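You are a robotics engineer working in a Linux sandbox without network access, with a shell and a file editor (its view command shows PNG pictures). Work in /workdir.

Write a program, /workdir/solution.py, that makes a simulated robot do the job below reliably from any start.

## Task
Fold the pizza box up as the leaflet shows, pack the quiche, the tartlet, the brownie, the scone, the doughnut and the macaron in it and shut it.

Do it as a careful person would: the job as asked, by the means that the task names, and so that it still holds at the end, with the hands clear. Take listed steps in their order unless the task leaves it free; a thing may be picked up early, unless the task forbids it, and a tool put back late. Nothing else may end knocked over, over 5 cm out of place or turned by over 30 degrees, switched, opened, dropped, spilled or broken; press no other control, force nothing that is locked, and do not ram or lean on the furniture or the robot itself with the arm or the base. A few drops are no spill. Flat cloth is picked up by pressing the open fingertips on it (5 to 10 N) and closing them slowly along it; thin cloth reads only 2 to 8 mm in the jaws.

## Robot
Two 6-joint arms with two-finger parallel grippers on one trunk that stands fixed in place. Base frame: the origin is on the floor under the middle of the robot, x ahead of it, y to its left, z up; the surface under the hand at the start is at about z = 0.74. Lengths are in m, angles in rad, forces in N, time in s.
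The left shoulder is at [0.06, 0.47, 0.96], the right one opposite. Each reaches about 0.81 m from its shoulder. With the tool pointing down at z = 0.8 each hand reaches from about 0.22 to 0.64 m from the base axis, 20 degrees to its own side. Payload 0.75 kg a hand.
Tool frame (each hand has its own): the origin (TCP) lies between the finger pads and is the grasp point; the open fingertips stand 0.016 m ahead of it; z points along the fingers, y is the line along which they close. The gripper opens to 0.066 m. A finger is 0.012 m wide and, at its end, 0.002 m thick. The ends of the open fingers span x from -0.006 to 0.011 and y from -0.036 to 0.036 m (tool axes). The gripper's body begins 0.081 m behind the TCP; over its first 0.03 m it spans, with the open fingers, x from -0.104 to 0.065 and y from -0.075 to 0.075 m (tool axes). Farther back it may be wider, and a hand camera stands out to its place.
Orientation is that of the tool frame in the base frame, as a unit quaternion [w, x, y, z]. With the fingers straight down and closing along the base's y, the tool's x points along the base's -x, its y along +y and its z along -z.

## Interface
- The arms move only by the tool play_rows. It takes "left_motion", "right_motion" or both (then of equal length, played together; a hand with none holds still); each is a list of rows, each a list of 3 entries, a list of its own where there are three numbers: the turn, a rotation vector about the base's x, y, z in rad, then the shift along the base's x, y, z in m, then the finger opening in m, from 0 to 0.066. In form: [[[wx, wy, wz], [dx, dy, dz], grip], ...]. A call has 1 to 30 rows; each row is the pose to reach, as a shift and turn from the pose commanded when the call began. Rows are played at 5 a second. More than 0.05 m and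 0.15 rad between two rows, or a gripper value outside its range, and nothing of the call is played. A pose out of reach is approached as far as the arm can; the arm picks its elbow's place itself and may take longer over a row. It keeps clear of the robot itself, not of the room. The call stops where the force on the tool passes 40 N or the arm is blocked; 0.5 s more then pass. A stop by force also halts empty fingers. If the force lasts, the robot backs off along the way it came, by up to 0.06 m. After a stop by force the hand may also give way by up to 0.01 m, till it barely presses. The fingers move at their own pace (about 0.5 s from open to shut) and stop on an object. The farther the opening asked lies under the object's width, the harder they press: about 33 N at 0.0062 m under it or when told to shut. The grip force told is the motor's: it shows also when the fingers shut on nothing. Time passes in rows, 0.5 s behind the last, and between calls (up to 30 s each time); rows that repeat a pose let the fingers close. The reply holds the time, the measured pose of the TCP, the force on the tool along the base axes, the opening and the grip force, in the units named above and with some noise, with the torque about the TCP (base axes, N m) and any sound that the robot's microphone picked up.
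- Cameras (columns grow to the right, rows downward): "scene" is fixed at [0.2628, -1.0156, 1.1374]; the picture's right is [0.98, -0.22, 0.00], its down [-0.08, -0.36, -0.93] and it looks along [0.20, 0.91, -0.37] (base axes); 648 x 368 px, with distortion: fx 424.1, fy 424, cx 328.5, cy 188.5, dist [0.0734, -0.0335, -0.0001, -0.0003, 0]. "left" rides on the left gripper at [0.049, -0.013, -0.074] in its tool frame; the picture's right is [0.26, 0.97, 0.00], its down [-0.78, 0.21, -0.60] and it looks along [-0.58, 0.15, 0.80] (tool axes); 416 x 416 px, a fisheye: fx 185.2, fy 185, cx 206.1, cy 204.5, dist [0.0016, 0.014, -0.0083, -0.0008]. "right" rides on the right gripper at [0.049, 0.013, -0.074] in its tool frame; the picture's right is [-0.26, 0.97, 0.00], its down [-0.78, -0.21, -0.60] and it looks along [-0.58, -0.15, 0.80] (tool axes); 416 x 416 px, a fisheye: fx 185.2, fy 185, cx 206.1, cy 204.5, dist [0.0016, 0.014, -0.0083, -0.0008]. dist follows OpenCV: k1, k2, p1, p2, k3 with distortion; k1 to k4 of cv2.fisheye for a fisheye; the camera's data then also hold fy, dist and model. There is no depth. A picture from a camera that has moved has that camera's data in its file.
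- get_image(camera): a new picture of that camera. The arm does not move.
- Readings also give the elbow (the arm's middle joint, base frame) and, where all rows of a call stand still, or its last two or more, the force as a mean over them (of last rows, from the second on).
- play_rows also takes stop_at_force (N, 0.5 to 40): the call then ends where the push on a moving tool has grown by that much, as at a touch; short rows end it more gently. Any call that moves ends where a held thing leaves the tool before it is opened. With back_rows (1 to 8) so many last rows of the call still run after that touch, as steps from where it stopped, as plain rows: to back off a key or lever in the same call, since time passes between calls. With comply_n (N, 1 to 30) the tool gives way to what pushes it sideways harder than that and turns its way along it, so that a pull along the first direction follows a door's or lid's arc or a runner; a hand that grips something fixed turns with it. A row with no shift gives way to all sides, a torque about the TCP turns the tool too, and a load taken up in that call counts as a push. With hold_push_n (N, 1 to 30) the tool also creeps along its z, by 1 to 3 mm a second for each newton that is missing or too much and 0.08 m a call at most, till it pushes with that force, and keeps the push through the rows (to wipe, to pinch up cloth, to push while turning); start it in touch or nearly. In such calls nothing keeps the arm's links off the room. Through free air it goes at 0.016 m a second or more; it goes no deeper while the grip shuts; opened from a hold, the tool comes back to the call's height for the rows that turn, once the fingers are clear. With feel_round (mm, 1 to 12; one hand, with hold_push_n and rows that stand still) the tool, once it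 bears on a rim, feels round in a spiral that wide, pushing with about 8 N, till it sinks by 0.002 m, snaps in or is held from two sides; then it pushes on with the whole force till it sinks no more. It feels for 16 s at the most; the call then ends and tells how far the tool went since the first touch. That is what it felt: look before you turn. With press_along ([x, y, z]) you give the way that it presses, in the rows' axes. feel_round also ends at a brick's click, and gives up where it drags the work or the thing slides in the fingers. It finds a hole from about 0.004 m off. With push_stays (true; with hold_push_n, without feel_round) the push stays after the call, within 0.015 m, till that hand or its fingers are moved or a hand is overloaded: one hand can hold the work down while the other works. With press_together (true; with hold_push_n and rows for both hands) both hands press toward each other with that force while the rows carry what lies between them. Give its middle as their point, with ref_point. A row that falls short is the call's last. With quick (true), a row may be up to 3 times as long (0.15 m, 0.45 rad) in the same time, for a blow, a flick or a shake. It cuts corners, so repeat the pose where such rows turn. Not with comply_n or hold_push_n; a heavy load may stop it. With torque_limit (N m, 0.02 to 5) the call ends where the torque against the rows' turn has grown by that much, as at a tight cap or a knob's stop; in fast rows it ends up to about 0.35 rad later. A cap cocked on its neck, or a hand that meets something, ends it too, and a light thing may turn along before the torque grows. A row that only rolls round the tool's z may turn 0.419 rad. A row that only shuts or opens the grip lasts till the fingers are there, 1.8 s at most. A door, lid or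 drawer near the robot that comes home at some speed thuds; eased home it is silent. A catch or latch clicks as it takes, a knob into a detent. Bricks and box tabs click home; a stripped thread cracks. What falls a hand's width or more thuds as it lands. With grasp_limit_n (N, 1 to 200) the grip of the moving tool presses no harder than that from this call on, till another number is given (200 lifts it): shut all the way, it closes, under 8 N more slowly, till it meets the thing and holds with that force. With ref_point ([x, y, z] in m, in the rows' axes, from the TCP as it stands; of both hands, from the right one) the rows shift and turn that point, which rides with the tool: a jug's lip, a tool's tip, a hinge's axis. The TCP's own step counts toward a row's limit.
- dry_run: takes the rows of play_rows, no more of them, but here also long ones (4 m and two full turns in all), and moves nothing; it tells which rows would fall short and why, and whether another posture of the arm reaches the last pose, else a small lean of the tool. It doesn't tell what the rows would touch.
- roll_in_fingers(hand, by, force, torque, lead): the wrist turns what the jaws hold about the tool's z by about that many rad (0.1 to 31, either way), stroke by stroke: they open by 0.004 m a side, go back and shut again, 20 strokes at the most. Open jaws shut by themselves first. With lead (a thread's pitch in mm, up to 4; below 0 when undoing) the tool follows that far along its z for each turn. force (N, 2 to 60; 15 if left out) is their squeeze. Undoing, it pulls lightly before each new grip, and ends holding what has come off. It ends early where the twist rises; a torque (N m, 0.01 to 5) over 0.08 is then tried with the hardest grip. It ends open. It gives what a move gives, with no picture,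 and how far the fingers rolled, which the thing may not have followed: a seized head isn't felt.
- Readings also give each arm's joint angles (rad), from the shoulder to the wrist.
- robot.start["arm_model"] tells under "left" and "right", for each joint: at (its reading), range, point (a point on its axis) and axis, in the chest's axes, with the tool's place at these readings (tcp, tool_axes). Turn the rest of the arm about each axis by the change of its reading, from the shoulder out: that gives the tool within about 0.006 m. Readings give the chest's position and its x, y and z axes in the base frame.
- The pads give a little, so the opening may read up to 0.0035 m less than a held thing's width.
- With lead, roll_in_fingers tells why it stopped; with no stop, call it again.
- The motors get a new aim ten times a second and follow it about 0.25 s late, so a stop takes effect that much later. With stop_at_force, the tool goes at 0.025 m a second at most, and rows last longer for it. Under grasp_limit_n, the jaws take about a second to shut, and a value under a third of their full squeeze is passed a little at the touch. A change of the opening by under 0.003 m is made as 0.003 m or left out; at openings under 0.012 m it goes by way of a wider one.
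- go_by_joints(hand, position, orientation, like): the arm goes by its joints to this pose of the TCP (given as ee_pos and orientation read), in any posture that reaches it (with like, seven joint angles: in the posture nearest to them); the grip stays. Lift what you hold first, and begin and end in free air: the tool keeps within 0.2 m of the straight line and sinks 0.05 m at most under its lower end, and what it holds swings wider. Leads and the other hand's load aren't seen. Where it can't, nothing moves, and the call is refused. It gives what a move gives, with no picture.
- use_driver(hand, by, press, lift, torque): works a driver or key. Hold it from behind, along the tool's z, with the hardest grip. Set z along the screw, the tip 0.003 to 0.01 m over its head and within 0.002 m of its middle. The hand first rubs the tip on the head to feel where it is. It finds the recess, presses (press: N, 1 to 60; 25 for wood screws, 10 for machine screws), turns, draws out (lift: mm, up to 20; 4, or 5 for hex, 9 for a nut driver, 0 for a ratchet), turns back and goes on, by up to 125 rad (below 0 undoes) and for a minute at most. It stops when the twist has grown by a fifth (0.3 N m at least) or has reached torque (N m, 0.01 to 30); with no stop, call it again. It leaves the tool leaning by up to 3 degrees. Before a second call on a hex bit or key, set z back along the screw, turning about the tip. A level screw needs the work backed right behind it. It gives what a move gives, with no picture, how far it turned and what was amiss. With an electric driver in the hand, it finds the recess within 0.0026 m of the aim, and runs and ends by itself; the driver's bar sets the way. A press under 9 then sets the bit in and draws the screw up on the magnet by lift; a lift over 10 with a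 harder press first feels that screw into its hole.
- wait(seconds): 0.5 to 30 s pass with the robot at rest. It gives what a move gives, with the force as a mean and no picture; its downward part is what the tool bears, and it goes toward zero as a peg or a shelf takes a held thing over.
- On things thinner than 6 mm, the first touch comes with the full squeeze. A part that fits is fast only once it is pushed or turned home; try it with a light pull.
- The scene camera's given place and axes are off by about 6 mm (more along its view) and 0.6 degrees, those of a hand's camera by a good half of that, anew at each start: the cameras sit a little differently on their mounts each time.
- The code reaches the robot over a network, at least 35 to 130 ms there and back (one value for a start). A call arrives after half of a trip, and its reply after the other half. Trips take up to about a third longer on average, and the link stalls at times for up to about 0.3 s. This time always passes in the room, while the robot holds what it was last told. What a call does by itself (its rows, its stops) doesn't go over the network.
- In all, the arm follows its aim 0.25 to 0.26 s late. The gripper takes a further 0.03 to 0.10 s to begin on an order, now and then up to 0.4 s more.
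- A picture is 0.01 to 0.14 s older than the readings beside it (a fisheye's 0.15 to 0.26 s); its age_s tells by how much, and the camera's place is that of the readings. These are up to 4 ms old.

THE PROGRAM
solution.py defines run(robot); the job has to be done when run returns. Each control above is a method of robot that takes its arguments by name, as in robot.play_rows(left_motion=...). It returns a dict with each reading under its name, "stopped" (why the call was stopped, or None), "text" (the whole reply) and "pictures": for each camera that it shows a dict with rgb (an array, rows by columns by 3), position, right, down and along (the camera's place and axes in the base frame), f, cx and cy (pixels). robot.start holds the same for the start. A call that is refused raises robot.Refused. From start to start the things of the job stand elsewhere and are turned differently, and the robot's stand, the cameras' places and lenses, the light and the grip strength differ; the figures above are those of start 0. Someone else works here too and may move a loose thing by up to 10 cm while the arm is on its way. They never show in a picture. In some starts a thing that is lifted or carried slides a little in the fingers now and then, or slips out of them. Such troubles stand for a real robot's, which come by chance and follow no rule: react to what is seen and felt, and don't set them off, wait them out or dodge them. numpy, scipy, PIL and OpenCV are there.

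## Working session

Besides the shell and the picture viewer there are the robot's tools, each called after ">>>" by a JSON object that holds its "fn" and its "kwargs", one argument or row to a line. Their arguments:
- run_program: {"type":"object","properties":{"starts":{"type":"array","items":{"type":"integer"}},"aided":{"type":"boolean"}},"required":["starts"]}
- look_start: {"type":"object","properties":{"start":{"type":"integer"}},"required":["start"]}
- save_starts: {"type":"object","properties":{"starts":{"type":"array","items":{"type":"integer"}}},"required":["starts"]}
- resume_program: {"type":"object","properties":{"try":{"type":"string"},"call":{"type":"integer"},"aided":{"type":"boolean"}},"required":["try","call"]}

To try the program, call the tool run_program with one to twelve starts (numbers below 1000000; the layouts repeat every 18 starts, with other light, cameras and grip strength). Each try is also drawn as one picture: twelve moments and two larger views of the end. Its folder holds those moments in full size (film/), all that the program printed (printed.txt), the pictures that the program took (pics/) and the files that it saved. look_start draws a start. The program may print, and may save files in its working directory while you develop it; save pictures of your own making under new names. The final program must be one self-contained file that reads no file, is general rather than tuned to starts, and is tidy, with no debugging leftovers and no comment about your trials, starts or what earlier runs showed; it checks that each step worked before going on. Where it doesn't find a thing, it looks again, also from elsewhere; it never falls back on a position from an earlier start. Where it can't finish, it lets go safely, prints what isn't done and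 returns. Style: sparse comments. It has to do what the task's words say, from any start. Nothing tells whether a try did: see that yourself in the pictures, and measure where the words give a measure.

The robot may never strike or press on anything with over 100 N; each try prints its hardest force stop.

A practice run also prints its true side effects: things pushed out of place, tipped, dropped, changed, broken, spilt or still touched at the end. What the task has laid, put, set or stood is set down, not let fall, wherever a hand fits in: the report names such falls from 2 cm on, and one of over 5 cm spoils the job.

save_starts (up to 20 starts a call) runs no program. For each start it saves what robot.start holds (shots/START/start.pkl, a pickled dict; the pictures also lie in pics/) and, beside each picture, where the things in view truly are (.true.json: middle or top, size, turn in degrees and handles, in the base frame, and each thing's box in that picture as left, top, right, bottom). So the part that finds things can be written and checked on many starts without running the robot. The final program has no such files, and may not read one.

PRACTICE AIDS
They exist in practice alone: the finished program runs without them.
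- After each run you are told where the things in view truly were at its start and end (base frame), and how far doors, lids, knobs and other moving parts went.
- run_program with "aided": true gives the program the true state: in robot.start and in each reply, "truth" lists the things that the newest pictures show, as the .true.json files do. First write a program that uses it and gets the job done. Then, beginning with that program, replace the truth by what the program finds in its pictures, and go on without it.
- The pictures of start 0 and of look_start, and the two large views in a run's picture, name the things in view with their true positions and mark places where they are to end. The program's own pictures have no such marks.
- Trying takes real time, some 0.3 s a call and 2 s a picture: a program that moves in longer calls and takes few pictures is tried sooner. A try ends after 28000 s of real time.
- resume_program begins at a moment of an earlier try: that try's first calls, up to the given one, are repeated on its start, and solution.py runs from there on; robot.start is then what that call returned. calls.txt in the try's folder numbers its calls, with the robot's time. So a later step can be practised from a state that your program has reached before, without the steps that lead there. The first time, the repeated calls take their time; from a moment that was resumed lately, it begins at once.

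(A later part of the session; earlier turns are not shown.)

```bash
cd /workdir; ls; wc -l src/*.py; cat src/fold.py
```

```text
__pycache__
an1.py
an10.py
an11.py
an12.py
an2.py
an3.py
an4.py
an5.py
an6.py
an7.py
an8.py
an9.py
core.py
dv.py
ed.py
fin.py
fit0.pkl
fit0.py
fit1.pkl
fit1.py
geo.py
kin.py
lay.py
lg.sh
lib.py
map1.py
mk.py
p1.py
pics
runs
shots
sm.sh
solution.py
src
st.sh
start0
t1.py
t10.py
t11.py
t12.py
t13.py
t14.py
t15.py
t16.py
t17.py
t18.py
t19.py
t2.py
t20.py
t21.py
t22.py
t23.py
t24.py
t25.py
t26.py
t27.py
t28.py
t29.py
t3.py
t30.py
t31.py
t32.py
t33.py
t34.py
t35.py
t36.py
t4.py
t5.py
t6.py
t7.py
t8.py
t9.py
v
   282 src/arm.py
   129 src/arm_v1.py
   198 src/arm_v2.py
   169 src/base.py
    85 src/dev.py
    56 src/devlog.py
    11 src/e10.py
    22 src/e11.py
     7 src/e12.py
    23 src/e13.py
    20 src/e14.py
    18 src/e15.py
    24 src/e16.py
     6 src/e17.py
    13 src/e18.py
     9 src/e19.py
     6 src/e20.py
     9 src/e21.py
    26 src/e22.py
    16 src/e23.py
    13 src/e24.py
    13 src/e25.py
    16 src/e26.py
     6 src/e27.py
    16 src/e28.py
    20 src/e29.py
     7 src/e30.py
     6 src/e31.py
    37 src/e32.py
    28 src/e33.py
    37 src/e34.py
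    47 src/exp1.py
    45 src/exp2.py
    26 src/exp3.py
    26 src/exp4.py
    33 src/exp5.py
    29 src/exp6.py
    70 src/exp7.py
    73 src/exp8.py
    25 src/exp9.py
   121 src/f1.py
    75 src/f2.py
     7 src/f3.py
    92 src/f4.py
   113 src/f5.py
   160 src/f6.py
   254 src/fold.py
   244 src/fold_v1.py
    62 src/food.py
   341 src/job.py
   332 src/job_v1.py
     7 src/m2.py
    21 src/m3.py
     6 src/m4.py
     5 src/main.py
   108 src/model.py
   132 src/pack.py
     5 src/run.py
   456 src/track.py
   273 src/track_v1.py
   395 src/track_v2.py
   261 src/work.py
    12 src/x1.py
    23 src/x2.py
  5207 total


FLAT = 0.42
LENGTH = {'side': 0.0496, 'wing': 0.0418, 'flap': 0.0416, 'top': 0.0543}
SPOTS = {'side': (0, -0.03, 0.03, -0.06, 0.06), 'wing': (-0.01, -0.04, 0.02), 'flap': (0, -0.03, 0.03), 'top': (0, -0.015, 0.015)}


def along(a):
    return vec(np.cos(a), np.sin(a))


def outward(a):
    return vec(np.sin(a), -np.cos(a))


def finger(F, c, pitch, x, z, roll, w):
    """The tool across the crease F, with the low corner of its inner fingertip at (x, z); c tells which way round it is."""
    R = ry(-roll) @ rx(pitch) @ aim(-EZ, c * EY)
    return F @ held(R, vec(x, 0, z), TIP - np.clip(c * pitch * 10, -1, 1) * CORNER - c * w / 2 * EY)


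class Fold:
    """One fingertip holds the card down inside a crease while the other bends the panel beyond it."""

    def __init__(self, job, name, hand, c, pitch, s):
        self.job, self.name, self.hand, self.c, self.pitch, self.s = job, name, hand, c, pitch, s
        self.arm, self.length, self.floor = job.arm[hand], LENGTH[name.strip('+-')], 0.0
        self.creases = ['top', 'inner'] if name == 'top' else [name]
        # A side that is nipped flat bends its ears outward.
        self.narrowest = 0.016 if 'side' in name else 0.0
        self.update()

    def update(self):
        world = self.job.world
        self.F, self.rest = world.crease(self.name, self.s), sum(world.angles[n] for n in self.creases)
        self.flat = self.rest < FLAT
        self.start = np.clip(self.rest, 0, 0.12) if self.flat else self.rest

    def at(self, a, z, roll, w):
        return finger(self.F, self.c, self.pitch, -a, z + self.floor, roll, w)

    def tip(self, w):
        return TIP - self.c * w / 2 * EY

    def bear(self, a, states, force, grips=None, **options):
        """Play (roll, opening) states with the inner fingertip pressing; then take its height as the card's."""
        arm, poses = self.arm, [self.at(a, CARD / 2, *k) for k in states]
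        widths = [w for _, w in states]
        loads = [wrench(T, -f * EZ, self.tip(w)) for T, f, w in zip(poses, np.broadcast_to(force, len(poses)), widths)]
        self.job.play(self.hand, poses, widths if grips is None else grips, loads, **options)
        higher = apply(arm.pose, self.tip(arm.width))[2] - apply(poses[-1], self.tip(widths[-1]))[2]
        self.floor, arm.wanted = np.clip(self.floor + higher, -0.005, 0.005), arm.q

    def inside(self):
        """How far the inner fingertip is from the crease."""
        return -apply(inv(self.F) @ self.arm.pose, self.tip(self.arm.width))[0]

    def plan(self, want, a=None):
        """The inner fingertip's distance from the crease, the angle that can be reached, and (roll, opening) by angle."""
        length, start = self.length, self.start
        a = a or min(0.0605 - length * np.cos(start), 0.028 if self.name == 'top' else length + 0.004)
        most = min(0.87, np.arcsin(min(1, 0.026 / a)))

        def edge(t):
            return vec(a, -CARD / 2) + length * along(t) + 0.0015 * outward(t)

        def state(t):
            roll = min(max(np.interp(t, angles, stuck), 0.65 * (t - start - 0.6)), most)
            w = edge(t) @ along(roll) if t - roll < np.pi / 2 else (0.0015 + a * np.sin(t)) / np.sin(t - roll)
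            return roll, min(OPEN, w + 0.004 * (self.name == 'top') * min(1, t / 2))

        # While the edge sticks to the outer pad, the hand has to roll along with it.
        up, angles = edge(start)[1] + 0.0025 * self.flat, np.linspace(start, np.pi, 80)
        edges = vec(a, -CARD / 2) + (length * along(angles.clip(0, 2)) + 0.0015 * outward(angles.clip(0, 2))).T
        stuck = np.maximum.accumulate(np.arctan2(edges[:, 1], edges[:, 0]) - np.arcsin((up / np.linalg.norm(edges, axis=1)).clip(-1, 1)))
        locked = angles[(stuck > most) & (angles - most < 1.05)]
        return a, min(want, *locked, most + np.arccos(max(-1, (0.003 - a * np.cos(most)) / length))), state

    def path(self, want):
        a, end, state = self.plan(want)
        return [self.at(a, 0.06, 0, OPEN)] + [self.at(a, 0, *state(t)) for t in np.linspace(self.start, end, 6)]

    def skim(self, a):
        """Run the outer fingertip along the table till it nudges the card, which sets the edge against its pad."""
        def at(a, up=0.0):
            return self.at(a, 0.007 + up, -0.13, OPEN)

        self.job.move(self.hand, at(a - 0.008, 0.007), OPEN, exact=0.0015)
        poses = [at(a + k) for k in (-0.008, -0.008, -0.005, -0.002, 0.001, 0.004, 0.004)]
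        self.job.play(self.hand, poses, loads=[wrench(T, -3 * EZ, self.tip(-OPEN)) for T in poses])
        self.F = self.F @ frame(p=(min(0, a - self.inside()), 0, 0))

    def catch(self, a, press):
        """Shut on the edge of a panel that lies flat; tells the roll at which the outer fingertip got it."""
        job, arm, roll = self.job, self.arm, -0.045
        for _ in range(3):
            self.skim(a)
            tell(job, f'skim a{self.inside() * 1e3:.0f}', self.hand)  #dev
            self.bear(a, [(k, OPEN) for k in (roll - 0.04, roll, roll)], [1, 4, 8])
            self.bear(a, [(roll, OPEN - k) for k in (0, 0, 0.001, 0.002, 0.003)], press, [OPEN] + [0] * 4, grasp_limit_n=6)
            tell(job, f'catch {roll:.3f} floor {self.floor * 1e3:.1f} a{self.inside() * 1e3:.0f}', self.hand)  #dev
            if arm.squeeze > 3 and arm.width > self.length - 0.003:
                return roll
            roll += 0.015 if self.inside() < a - 0.0025 else -0.015
            self.release(0, False)
            job.look(self.hand)
            self.update()
        raise Trouble('the edge slips from the finger')

    def bend(self, want, hold=0):
        job, hand, arm, press = self.job, self.hand, self.arm, 27
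        job.travel(hand, self.at(self.plan(want)[0], 0.035 + 0.03 * np.sin(self.rest), 0, OPEN), OPEN)
        job.look(hand)
        self.update()
        a, end, state = self.plan(want)
        last, w, below = self.start, state(self.start)[1], 0
        if self.flat:
            below = self.catch(OPEN - self.length, press) - state(last)[0]
            a, end, state = self.plan(want, np.clip(self.inside(), 0.002, 0.02))
        else:
            job.move(hand, self.at(a, 0.008, 0, OPEN), exact=0.0015)
            self.bear(a, [(0, OPEN)] * 3, [1, 4, 6])
            self.bear(a, [(0, x) for x in (OPEN, w + 0.002, w)], press, [OPEN, w, w - 0.005], grasp_limit_n=6)
        holding = True
        while holding and last < end - 0.01:
            angles = np.linspace(last, min(end, last + 0.55), 7)[1:] if last > 0.3 else np.linspace(last, 0.36, 15)[1:]
            states, last = [(r + below, x) for r, x in map(state, angles)], angles[-1]
            nip = 0.002 if angles[0] - states[0][0] > 0.95 else 0.016 if self.flat else 0.008
            self.expect(last)
            grips = [max(self.narrowest, min(x - nip, max(arm.grip, arm.width - 0.002))) for _, x in states]
            self.bear(a, states, press, grips, grasp_limit_n=20 if last > 1.6 else 12 if self.flat else 9)
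            tell(job, f'bend {np.degrees(last):.0f} r{states[-1][0]:.2f} (w{states[-1][1] * 1e3:.0f}) a{self.inside() * 1e3:.0f}', hand)  #dev
            holding = arm.squeeze > 3 or arm.width > states[-1][1] - 0.012
        if not holding:
            self.expect(angles[0])
        elif hold and last > 2.2:
            self.bear(a, states[-1:] * 4, press, max(self.narrowest, states[-1][1] - 0.008))
            tell(job, 'nipped', hand)  #dev
            job.take(job.robot.wait(seconds=hold))
        self.release(max(0, state(last)[0]), last > 1.6)
        job.glance(hand)

    def expect(self, bent):
        """Where the panel should spring back to."""
        rest, n = max(self.rest, 0.55 * (bent - 0.26)), len(self.creases)
        for name in self.creases:
            self.job.expect(name, rest / n, (0.3 if bent > 0.6 else 0.1) / n)

    def release(self, roll, unroll):
        """Lift the fingertips before the jaws open, so that the inner one doesn't dig into the card."""
        a, w, end = self.inside(), self.arm.width, 0 if unroll else roll
        self.floor = max(self.floor, -0.002)
        self.job.play(self.hand, [self.at(a, z, roll, w) for z in (0.001, 0.003, 0.006)])
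        states = np.linspace((0.006, roll, min(OPEN, self.arm.width + 0.003)), (0.006, end, OPEN), 8)
        away = [self.at(a + 0.006 * end, 0.025, end, OPEN), self.at(a, 0.065, 0, OPEN), self.at(a + 0.05, 0.09, 0, OPEN)]
        away = [self.at(a, 0.009, end, OPEN), away[0]] + through(away)
        self.job.play(self.hand, [self.at(a, *k) for k in states] + away, [k[2] for k in states] + [OPEN] * len(away), free=True)


def on_inner(front, top, inner, r):
    """A point on the outer face of the inner wall, seen along the front crease."""
    return 0.05 * along(front) + 0.007 * along(front + top) + r * along(front + top + inner) + 0.0015 * outward(front + top + inner)


def on_lid(back, lid, r, off=0.0):
    """A point on the outer face of the lid, or `off` it, seen along the back crease."""
    return 0.05 * along(back) + r * along(back + lid) + (0.0015 + off) * outward(back + lid)


def on_flap(back, lid, flap, r, off=0.0015):
    return on_lid(back, lid, 0.1935, -0.0015) + r * along(back + lid + flap) + off * outward(back + lid + flap)


def jaws(outer, tilt, push=(0, 0), w=OPEN):
    """Both fingertips and their pushes, from the outer one, seen along the front crease."""
    return np.array([outer, outer + w * vec(-np.cos(tilt), np.sin(tilt)), push, (0, 0)])


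def straddle(F, c, pitch, state):
    """The tool's pose, opening and load for such a state."""
    outer, inner, *pushes = state
    w = np.linalg.norm(inner - outer)
    T = finger(F, c, pitch, *inner, -np.arctan2(inner[1] - outer[1], outer[0] - inner[0]), w)
    return T, w, sum(wrench(T, F[:3, :3] @ vec(f[0], 0, f[1]), TIP + side * c * w / 2 * EY) for f, side in zip(pushes, (1, -1)))


def raising(top, inner):
    """The outer fingertip scoops up the inner wall's edge, stands the front wall up and creases its top."""
    lean = 0.42

    def scoop(front):
        curl = np.interp(front, [0, 0.37, 0.8], [0, 0.28, 0.33])
        shape, a = (front, top + curl, inner + curl), front + top + inner + 2 * curl
        edge = on_inner(*shape, 0.0473)
        d = min((edge[1] - 0.002) / np.cos(lean), np.interp(front, [0.1, 0.5], [0.025, 0.019]))
        tip = edge - d * (vec(np.sin(lean), np.cos(lean)) if a < np.pi / 2 - lean else along(a))
        push = outward(a) * np.interp(front, [0, 0.26, 1.2], [0, 1.5, 2.5]) + along(a) * np.interp(front, [0, 0.15, 0.3], [3, 2, 0])
        return jaws(tip, lean, -push)

    def crease(t):
        i = max(inner + 0.2, 0.6 * t)
        return jaws(on_inner(1.55, t, i, 0.028), np.interp(t, [top, 1.2], [lean, 0.3]), -outward(1.55 + t + i) * (3 + 2 * t))

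    states = [jaws(scoop(0)[0] + (0.012, z), lean) for z in (0.05, 0.002)]
    return states + [scoop(f) for f in (0, 0.07, 0.17, 0.3, 0.5, 0.75, 1.0, 1.2)] + [crease(t) for t in np.linspace(top + 0.25, max(1.25, top + 0.5), 6)]


def rolling(front0, top0, inner0):
    """One fingertip backs the front wall while the other rolls the inner wall over and down."""
    r = 0.027

    def state(front, top, inner, bend=1.0, back=0.0):
        a = front + top + inner
        tip = on_inner(front, top, inner, r) + back * outward(a)
        low = np.interp(top + inner, [1.3, 2.2, 3.14], [0.036, 0.03, 0.023])
        d = tip - low * along(front) - 0.0015 * outward(front)
        tilt = np.arctan2(d[1], -d[0])
        push = -outward(a) * bend * 0.12 / r
        backing = -outward(front) * max(0, 0.12 - tip[0] * push[1] + tip[1] * push[0]) / low * (tilt < 0.8)
        return np.array([tip + min(OPEN, np.linalg.norm(d)) * along(-min(tilt, 0.8)), tip, backing, push])

    states = [state(front0, top0, inner0, 0, 0.015)]
    states.insert(0, states[0] + [(0, 0.05), (0, 0.05), (0, 0), (0, 0)])
    states += [state(front0 + k * (1.47 - front0), top0 + 0.15 * k, inner0 + 0.08 * k, 0.5 * k) for k in np.linspace(0, 1, 5)]
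    first = min(top0 + inner0 + 0.23, 1.85)
    for both in np.linspace(first + 0.17, 2.55, max(2, round((2.55 - first) / 0.17))):
        top = np.interp(both, [first, 1.9, 3.14], [min(top0 + 0.15, 1.4), 1.4, 1.55])
        states.append(state(np.interp(both, [2, 2.9], [1.47, 1.55]), top, both - top))
    return states


def tucking(lid, flap, r=0.028, push=1.0):
    """One fingertip on the lid and the other on its flap, seen along the back crease."""
    back = np.pi / 2
    return np.array([on_lid(back, lid, 0.166), on_flap(back, lid, flap, r), -outward(back + lid) * 2 * push,
                     -outward(back + lid + flap) * 0.16 / r * push])


def pressing(lid, force=2.0):
    """One fingertip on the lid and the other clear of the front wall."""
    tip = on_lid(np.pi / 2, lid, 0.166)
    return np.array([tip, tip - (0.058, 0.014), (0, -force), (0, 0)])


def ear_pose(world, name, c, pitch, roll, angle, up=0.0, returning=False):
    """The pose and opening with one fingertip behind the side wall and the other on its ear."""
    sx, sy = (1 if name[-1] == '+' else -1), (1 if name[0] == 'f' else -1)
    R = ry(sx * roll) @ rx(pitch) @ aim(-EZ, c * EY)
    side = 1.58 if returning else np.interp(angle, [1.3, 2.0], [world.angles['side' + name[-1]], 1.55])
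    u = 0.046 * np.sin(angle) - 0.008 * np.clip(1.8 - angle, 0, 1)
    v = 0.046 * np.cos(angle) + 0.009 - np.interp(angle, [1.6, 2.8], [0, 0.004])
    w = np.clip(u + (0.002 if returning else np.interp(angle, [1.4, 2.0], [0.02, 0.002])), 0.002, OPEN)
    point = vec(sx * (0.0965 + 0.042 * np.cos(side) - u), sy * (0.098 + v), 0.042 * np.sin(side) + u * np.cos(side) + up)
    return world.box @ held(R, point, TIP - 0.016 * EZ - sx * np.sign(R[0, 1]) * w / 2 * EY), w
```

```bash
cd /workdir; cat src/job.py
```

```text
class Job(Packer):
    def fold(self, name, want, hold=0):
        flat = Fold(self, name, 'right', 1, 0, 0).flat
        self.park('left')
        how = self.choose(product(['right'], (-1, 1), PITCHES, SPOTS[name.strip('+-')]),
                          lambda *k: Fold(self, name, *k).path(want),
                          lambda hand, c, pitch, s: abs(pitch) * (8 if flat else 0.7) + 3 * abs(s),
                          skip=[n for n in NAMES if name in lineage(n)], width=0.04)
        Fold(self, name, *how).bend(want, hold)

    def side(self, name):
        self.put(*((0.385, 0.42) if name == 'side-' else (0.37, 0.41)), -0.21, 0.23)
        self.fold(name, 2.5, 10)

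    def ear(self, name):
        self.put(0.385, 0.4, -0.21, 0.23)

        def at(hand, *k):
            return ear_pose(self.world, name, *k)

        def path(*k):
            return [at(*k, first, 0.045)[0]] + [at(*k, angle)[0] for angle in (first, 1.5, 3)]

        first = min(0, self.world.angles[name]) - 0.3
        for hand in HANDS:
            self.park(hand)
        how = self.choose(product(['right'], (-1, 1), PITCHES, (0, 0.15, -0.15, 0.3, -0.3)), path,
                          lambda hand, c, pitch, roll: 0.8 * abs(pitch) + 1.5 * abs(roll),
                          skip=[name, 'side' + name[-1]], width=0.04)
        hand = how[0]
        self.pin(OTHER[hand], [(0, 0.04), (0, 0.07)] if name[0] == 'b' else [(0, 0.19), (-0.05, 0.19), (0.05, 0.19)], path(*how))
        self.travel(hand, *at(*how, first, 0.045))
        self.look(hand)
        self.move(hand, *at(*how, first), exact=0.003)
        self.expect(name, 1.57)
        for angles in np.split(np.linspace(first + 0.1, 3, 24), 3):
            self.play(hand, *zip(*[at(*how, a) for a in angles]), grasp_limit_n=15)
            tell(self, f'ear {np.degrees(angles[-1]):.0f}', hand)  #dev
            if self.miss(hand) > 0.014:
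                raise Trouble('the ear is in the way')
        poses, widths = zip(*[at(*how, a, 0, True) for a in np.r_[np.linspace(3, 1.2, 14)[1:], 1.2]],
                            at(*how, 1.2, 0.02, True), at(*how, 1.2, 0.05))
        self.play(hand, poses, (self.arm[hand].grip,) + widths[:-1], free=True)
        self.lift_off(OTHER[hand])
        self.glance(hand)

    def lift_top(self):
        self.put(0.385, 0.4, -0.21, 0.23)
        self.fold('top', 0.95)

    def work_wall(self, states, spots=(0, -0.015, 0.015)):
        """Pin the box and bring the left hand to the second of the states that `states` gives."""
        def path(hand, c, pitch, s):
            return [straddle(self.world.crease('front', s), c, pitch, state)[0] for state in states()[::2]]

        for hand in HANDS:
            self.park(hand)
        _, c, pitch, s = how = self.choose(product(['left'], (-1, 1), np.arange(-0.6, 0.61, 0.1), spots), path,
                                           lambda hand, c, pitch, s: abs(pitch) + 5 * abs(s), margin=-1)
        self.pin('right', [(0, -0.07)], path(*how))
        self.travel('left', *straddle(self.world.crease('front', s), c, pitch, states()[0])[:2])
        self.look('left')
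        at, states = partial(straddle, self.world.crease('front', s), c, pitch), states()
        self.move('left', *at(states[1])[:2], exact=0.002)
        return at, states[1:]

    def follow(self, at, states, firm):
        """Take the left hand's fingertips through these states."""
        for a, b in zip(states, states[1:]):
            self.play('left', *zip(*[at(a + t * (b - a)) for t in (1 / 3, 2 / 3, 1)]), firm=firm, grasp_limit_n=200)
            tell(self, f'step (w{at(b)[1] * 1e3:.0f})', 'left')  #dev
            if self.miss('left') > 0.018:
                raise Trouble('the card does not give way')

    def raise_front(self):
        self.put(0.345, 0.365, -0.165, 0.23, -0.15)
        at, states = self.work_wall(lambda: raising(self.world.angles['top'], self.world.angles['inner']))
        for name, angle, spread in zip(WALL, (0.9, 0.7, 0.35), (0.3, 0.3, 0.1)):
            self.expect(name, angle, spread)
        with suppress(Trouble):
            self.follow(at, states[:6], 0)
            self.follow(at, states[5:], 0.5)
            self.take(self.robot.wait(seconds=6))
        away = (-0.028, 0.058), (-0.02, 0.07), (-0.005, 0.078), (0.012, 0.082), (0.03, 0.085), (0.05, 0.09)
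        self.play('left', [at(jaws(vec(*p), 0.3))[0] for p in away], free=True)
        self.lift_off('right')

    def roll_in(self):
        self.put(0.375, 0.4, -0.14, 0.17)
        at, states = self.work_wall(lambda: rolling(*[self.world.angles[n] for n in WALL]), [-0.06])
        self.expect('front', 0.9)
        self.follow(at, states, 0.6)
        self.pinch_wall(at)
        self.unsure = {}
        for name, angle, spread in zip(WALL, (1.55, 1.15, 2.0), (0.04, 0.2, 0.2)):
            self.world.set_angle(name, angle, spread)
        self.lift_off('right', 0.07)
        self.hold_wall('right', 16, (0.06, 0.075), (0.4, 0.5, 0.6, 0.7), 0.0)
        top, low = self.arm['right'].goal, self.arm['left'].pose
        for force in (14, 20, 26):
            if self.clicks() < 2:
                self.play('right', [top] * 2, loads=wrench(top, -(force + 4) * EZ))
                self.play('left', [raised(low, -0.003)] * 3, loads=wrench(low, -force * EZ))
                tell(self, f'drag {force}', HANDS)  #dev
        self.play('left', [self.arm['left'].pose] * 3, 0.03)
        self.play('right', [top] * 3, loads=wrench(top, -28 * EZ))
        tell(self, 'home', HANDS)  #dev
        self.lift_off('right', 0.04)
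        self.park('right')
        self.lift_off('left', 0.06)

    def pinch_wall(self, at):
        """Shut the left hand on the rolled wall; rocking it helps the tabs over the base."""
        def pose(tilt, w):
            return at(jaws(vec(0.0015 + 0.03 * max(0, -tilt), 0.022), tilt, w=w))[0]

        arm, widths = self.arm['left'], np.repeat([0.022, 0.016, 0.008], 2)
        for _ in range(3):
            self.play('left', [pose(tilt, 0.026) for tilt in (0.05, -0.03, -0.12, -0.12)], 0.026, firm=0.3)
            self.play('left', [pose(-0.12, max(w, 0.013)) for w in widths], widths, firm=0.3)
            tell(self, 'closed', 'left')  #dev
            for tilt in (-0.06, 0, 0.06, 0.12):
                if arm.width > 0.011:
                    self.play('left', [pose(tilt, arm.width)] * 3, 0.0)
                    tell(self, f'rock {tilt}', 'left')  #dev
            if 0.006 < arm.width < 0.012:
                self.play('left', [pose(0, arm.width)] * 3, 0.0)
                self.play('left', [arm.pose] * 4, 0.0, grasp_limit_n=12)
                tell(self, 'light', 'left')  #dev
                return
        raise Trouble('the inner wall does not close')

    def hold_wall(self, hand, force, spots=(0,), leans=(0.6,), width=OPEN):
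        """Press the fingertips on the top of the front wall."""
        def path(hand, u, lean, pitch):
            R = rx(SIGN[hand] * lean) @ ry(pitch) @ aim(-EZ, -SIGN[hand] * EY)
            return [self.world.box @ standing(R, vec(u, 0.098, z)) for z in (0.09, 0.061, 0.0525)]

        how = self.choose(product([hand], spots, leans, [0] if width else (0, 0.1, 0.2, 0.3)), path,
                          lambda hand, u, lean, pitch: lean + pitch, margin=0.018, width=width, skip=NAMES)
        self.travel(hand, path(*how)[0], width)
        self.look(hand)
        self.move(hand, path(*how)[1], exact=0.0015)
        self.bear_down(hand, path(*how)[2], force)
        tell(self, 'on wall', hand)  #dev

    def press_home(self):
        self.put(0.375, 0.42, -0.14, 0.15)
        self.park('right')
        self.hold_wall('left', 28, leans=(0.3, 0.4, 0.5, 0.6))
        self.lift_off('left', 0.06)

    def clicks(self):
        return ' '.join(self.sounds).count('click')

    def read_wall(self):
        """See the front wall from behind and from before."""
        views = []
        for hand in HANDS:
            self.clear(hand)
        for hand, v in (('right', -0.02), ('left', 0.13)):
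            self.travel(hand, self.vantages([hand], apply(self.world.box, (0, v, 0.03)), 0.13)[0][1], OPEN)
            views.append(self.calibrate(self.picture(hand)))
        self.world.loosen(0.01, 0.04)
        score = self.world.fit_wall(views)
        print('  wall', *[k for i, k in enumerate(self.world.leads['wall']) if i == 0 or np.abs(np.subtract(k, self.world.leads['wall'][0])[1:]).max() > 15][:2])  #dev
        looked(self, views[1], [(score, self.world.expected)], ())  #dev
        if score < 0.5:
            raise Trouble('the front wall is not made out')
        self.unsure = {}

    def wall_locked(self):
        self.read_wall()
        if self.angle('front') < 1.4:
            self.sounds = []
        return self.clicks() >= 2

    def front_wall(self):
        front, over = self.angle('front'), self.angle('top', 'inner')
        if front > 1.4:
            self.press_home()
        elif front > 0.4 and over > 0.45:
            self.roll_in()
        elif over + 2 * front > 0.17:
            self.raise_front()
        else:
            self.lift_top()

    def wing(self, name):
        self.put(*((0.41, 0.425, -0.13, 0.15) if name == 'wing-' else (0.39, 0.42, -0.09, 0.15, -0.5)))
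        self.fold(name, 3.1)

    def flap(self, name):
        self.put(0.375, 0.425, -0.14, 0.15)
        self.fold(name, 1.75)

    def over_lid(self, c, pitch, point, roll, w=0.0):
        return finger(self.world.crease('back'), c, pitch, *point, roll, w)

    def lift_lid(self, name):
        """Crease the back wall by lifting the lid at its flap, so that a finger fits under it."""
        def at(hand, c, pitch, k, out=0.0):
            back, lid, flap = [self.world.angles[n] for n in LID]
            back, lid = back + k * (1.05 - back), lid + k * (0.25 - lid)
            return self.over_lid(c, pitch, on_flap(back, lid, flap, 0.018 + out, 0), back + lid + flap - np.pi / 2)

        self.put(*PACKING)
        self.park('right')
        self.hold_wall('left', 12)
        how = self.choose(product(['right'], (-1, 1), PITCHES), lambda *k: [at(*k, 0, 0.05)] + [at(*k, x) for x in (0, 0.5, 1)],
                          lambda hand, c, pitch: abs(pitch), margin=-1)
        self.travel('right', at(*how, 0, 0.05), 0.04)
        self.look('right')
        self.move('right', at(*how, 0), exact=0.003)
        self.play('right', [self.arm['right'].goal] * 7, 0.0, grasp_limit_n=12)
        tell(self, 'gripped', 'right')  #dev
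        if self.arm['right'].width < 0.001:
            raise Trouble('the flap is not held')
        poses = [at(*how, k) for k in np.r_[np.linspace(0, 1, 15)[1:], np.linspace(1, 0.2, 10)[1:]]]
        away = poses[-1:] * 3 + [at(*how, 0.2, out) for out in (0.02, 0.04, 0.06)]
        self.expect(name, 0.25, 0.2)
        self.play('right', poses)
        self.play('right', away, 0.04, free=True)
        self.lift_off('left')
        self.glance('right')

    def swing_lid(self):
        """Sweep the lid up and over from behind, till the right hand's fingers hold both it and the back wall."""
        start = self.angle('back', 'lid')

        def at(hand, c, pitch, total, out=0.0):
            lid = max(min(0.2, total - 0.25), 0, min(self.world.angles['lid'], total - 0.2), total - np.pi / 2)
            tilt = np.interp(total, [0.2, 0.5, 1.2, 1.9, 2.6], [0.88, 1.05, 1.0, 0.75, 0.65])
            r = np.interp(total, [0.2, 0.5, 1.2, 1.9], [0.178, 0.165, 0.15, 0.06]) + out
            w = np.interp(total, [1.1, 1.8], [0, OPEN])
            return self.over_lid(c, pitch, np.maximum(on_lid(total - lid, lid, r, 0.001), (-1, 0.005)), -tilt, w), w

        self.park('right')
        self.hold_wall('left', 12)
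        totals = np.linspace(start - 0.15, 2.7, 12)
        how = self.choose(product(['right'], (-1, 1), PITCHES), lambda *k: [at(*k, t)[0] for t in totals],
                          lambda hand, c, pitch: 2 * abs(pitch), margin=-1)
        T, w = at(*how, totals[0], 0.07 * (start < 1))
        self.travel('right', raised(T, 0.03), w)
        self.look('right')
        self.move('right', at(*how, totals[0], 0.037 * (start < 1))[0], exact=0.003)
        self.move('right', at(*how, totals[0])[0])
        marks = [totals[0]] + [t for t in (0.6, 1.2, 1.9, 2.2, 2.5) if t > start] + [2.7]
        self.expect('back', 1.0, 0.4)
        self.expect('lid', 0.5, 0.4)
        for a, b in zip(marks, marks[1:]):
            if b == marks[-1]:
                T = self.arm['left'].goal
                self.play('left', [raised(T, 0.003)] + line(T, frame(p=(0, 0.06, 0.06)) @ T), free=True)
            self.play('right', *zip(*[at(*how, t) for t in np.linspace(a, b, 9)[1:]]), firm=0.5)
            tell(self, f'lid {np.degrees(b):.0f}', 'right')  #dev
            if self.miss('right') > 0.018:
                raise Trouble('the lid is stuck')
        self.unsure = {}
        self.world.set_angle('back', 1.55, 0.05)
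        self.world.set_angle('lid', 1.05, 0.08)

    def tuck(self):
        """Take the lid over from the right hand with the left, and guide the flap in behind the front wall."""
        def at(state):
            return straddle(self.world.crease('back'), c, pitch, state)

        states = pressing(0.9), tucking(1.25, self.world.angles['flap'] - 0.2), tucking(1.37, 1.95), pressing(1.6)
        _, c, pitch = self.choose(product(['left'], (-1, 1), PITCHES),
                                  lambda hand, *k: [straddle(self.world.crease('back'), *k, state)[0] for state in states],
                                  lambda hand, c, pitch: abs(pitch), margin=-1)
        self.travel('left', *at(jaws(vec(-0.228, 0.15), -0.65))[:2])
        self.look('left')
        lid, flap = self.world.angles['lid'], self.world.angles['flap']
        self.move('left', raised(self.arm['left'].goal, 0.04))
        self.move('left', *at(pressing(lid - 0.15))[:2])
        self.move('left', *at(tucking(1.25, flap - 0.2))[:2], step=0.01, exact=0.002)
        tell(self, 'on lid', HANDS)  #dev
        self.expect('flap', 1.2, 0.5)
        self.follow(at, [tucking(1.25, a, push=(a - flap) / (1.9 - flap)) for a in np.linspace(flap, 1.9, 4)], 0.5)
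        self.unsure = {}
        for name, angle, spread in zip(LID, (1.55, 1.27, 1.85), (0.05, 0.05, 0.1)):
            self.world.set_angle(name, angle, spread)
        self.look('left')
        self.follow(at, [tucking(1.25, 1.9), tucking(1.31, 1.95), tucking(1.37, 1.95), tucking(1.42, 1.9, 0.018, 0.6)], 0.5)
        self.follow(at, [tucking(1.42, 1.9, 0.018, 0.6), pressing(1.42)], 0)
        self.world.set_angle('lid', 1.43, 0.05)
        self.expect('flap', 1.35, 0.4)
        self.look('left')
        if self.world.angles['flap'] < 1.3:
            raise Trouble('the flap is outside')
        self.follow(at, [pressing(lid, force) for lid, force in ((1.42, 2), (1.52, 4), (1.61, 7))], 0)

    def shut(self):
        try:
            if self.angle('back', 'lid') < 2.75:
                self.put(*PACKING)
                self.swing_lid()
            self.tuck()
            self.take(self.robot.wait(seconds=15))
        except Trouble:
            for name, angle in zip(LID, (0.9, 0.8, 1.0)):
                self.expect(name, angle, 0.35)
            raise
        self.move('right', backed(raised(self.arm['right'].goal, 0.01), 0.08))
        self.move('left', raised(self.arm['left'].goal, 0.1), step=0.01)
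        self.unsure = {}
        for hand in HANDS:
            self.park(hand)
        self.take(self.robot.wait(seconds=10))
        for name in LID:
            self.expect(name, 1.5, 0.1 if name == 'flap' else 0.3)

    def begin(self):
        pictures = self.robot.start['pictures']
        self.discover([self.view(pictures[c], c) for c in ('scene', 'right', 'left')])

    def steps(self):
        """Each step's name, its test, its action and the tries that it is given."""
        def crease(name, least, action):
            return f'folding the {name}', lambda: self.angle(name) > least, partial(action, name), 12

        return [('finding the box', lambda: self.board is not None, self.begin, 3),
                *[crease(name, 1.3, self.side) for name in ('side-', 'side+')],
                *[crease(name, 1.42, self.ear) for name in EARS],
                ('locking the front wall', self.wall_locked, self.front_wall, 10),
                crease('flap', 0.75, self.flap),
                *[crease(name, 1.48, self.wing) for name in ('wing-', 'wing+')],
                crease('back', 0.12, self.lift_lid),
                *[(f'packing the {name}', partial(self.packed, name), partial(self.pack, name), 5) for name in PASTRIES],
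                ('shutting the lid', lambda: self.angle('back', 'lid') > 3.0, self.shut, 4)]

    def work(self):
        """Go through the steps till one can't be done; tells which are left."""
        left = list(dropwhile(lambda step: self.attempt(*step), self.steps()))
        for action, hand in product((self.clear, self.park), HANDS):
            with suppress(Trouble, self.robot.Refused):
                action(hand)
        return [what for what, *_ in left]
```

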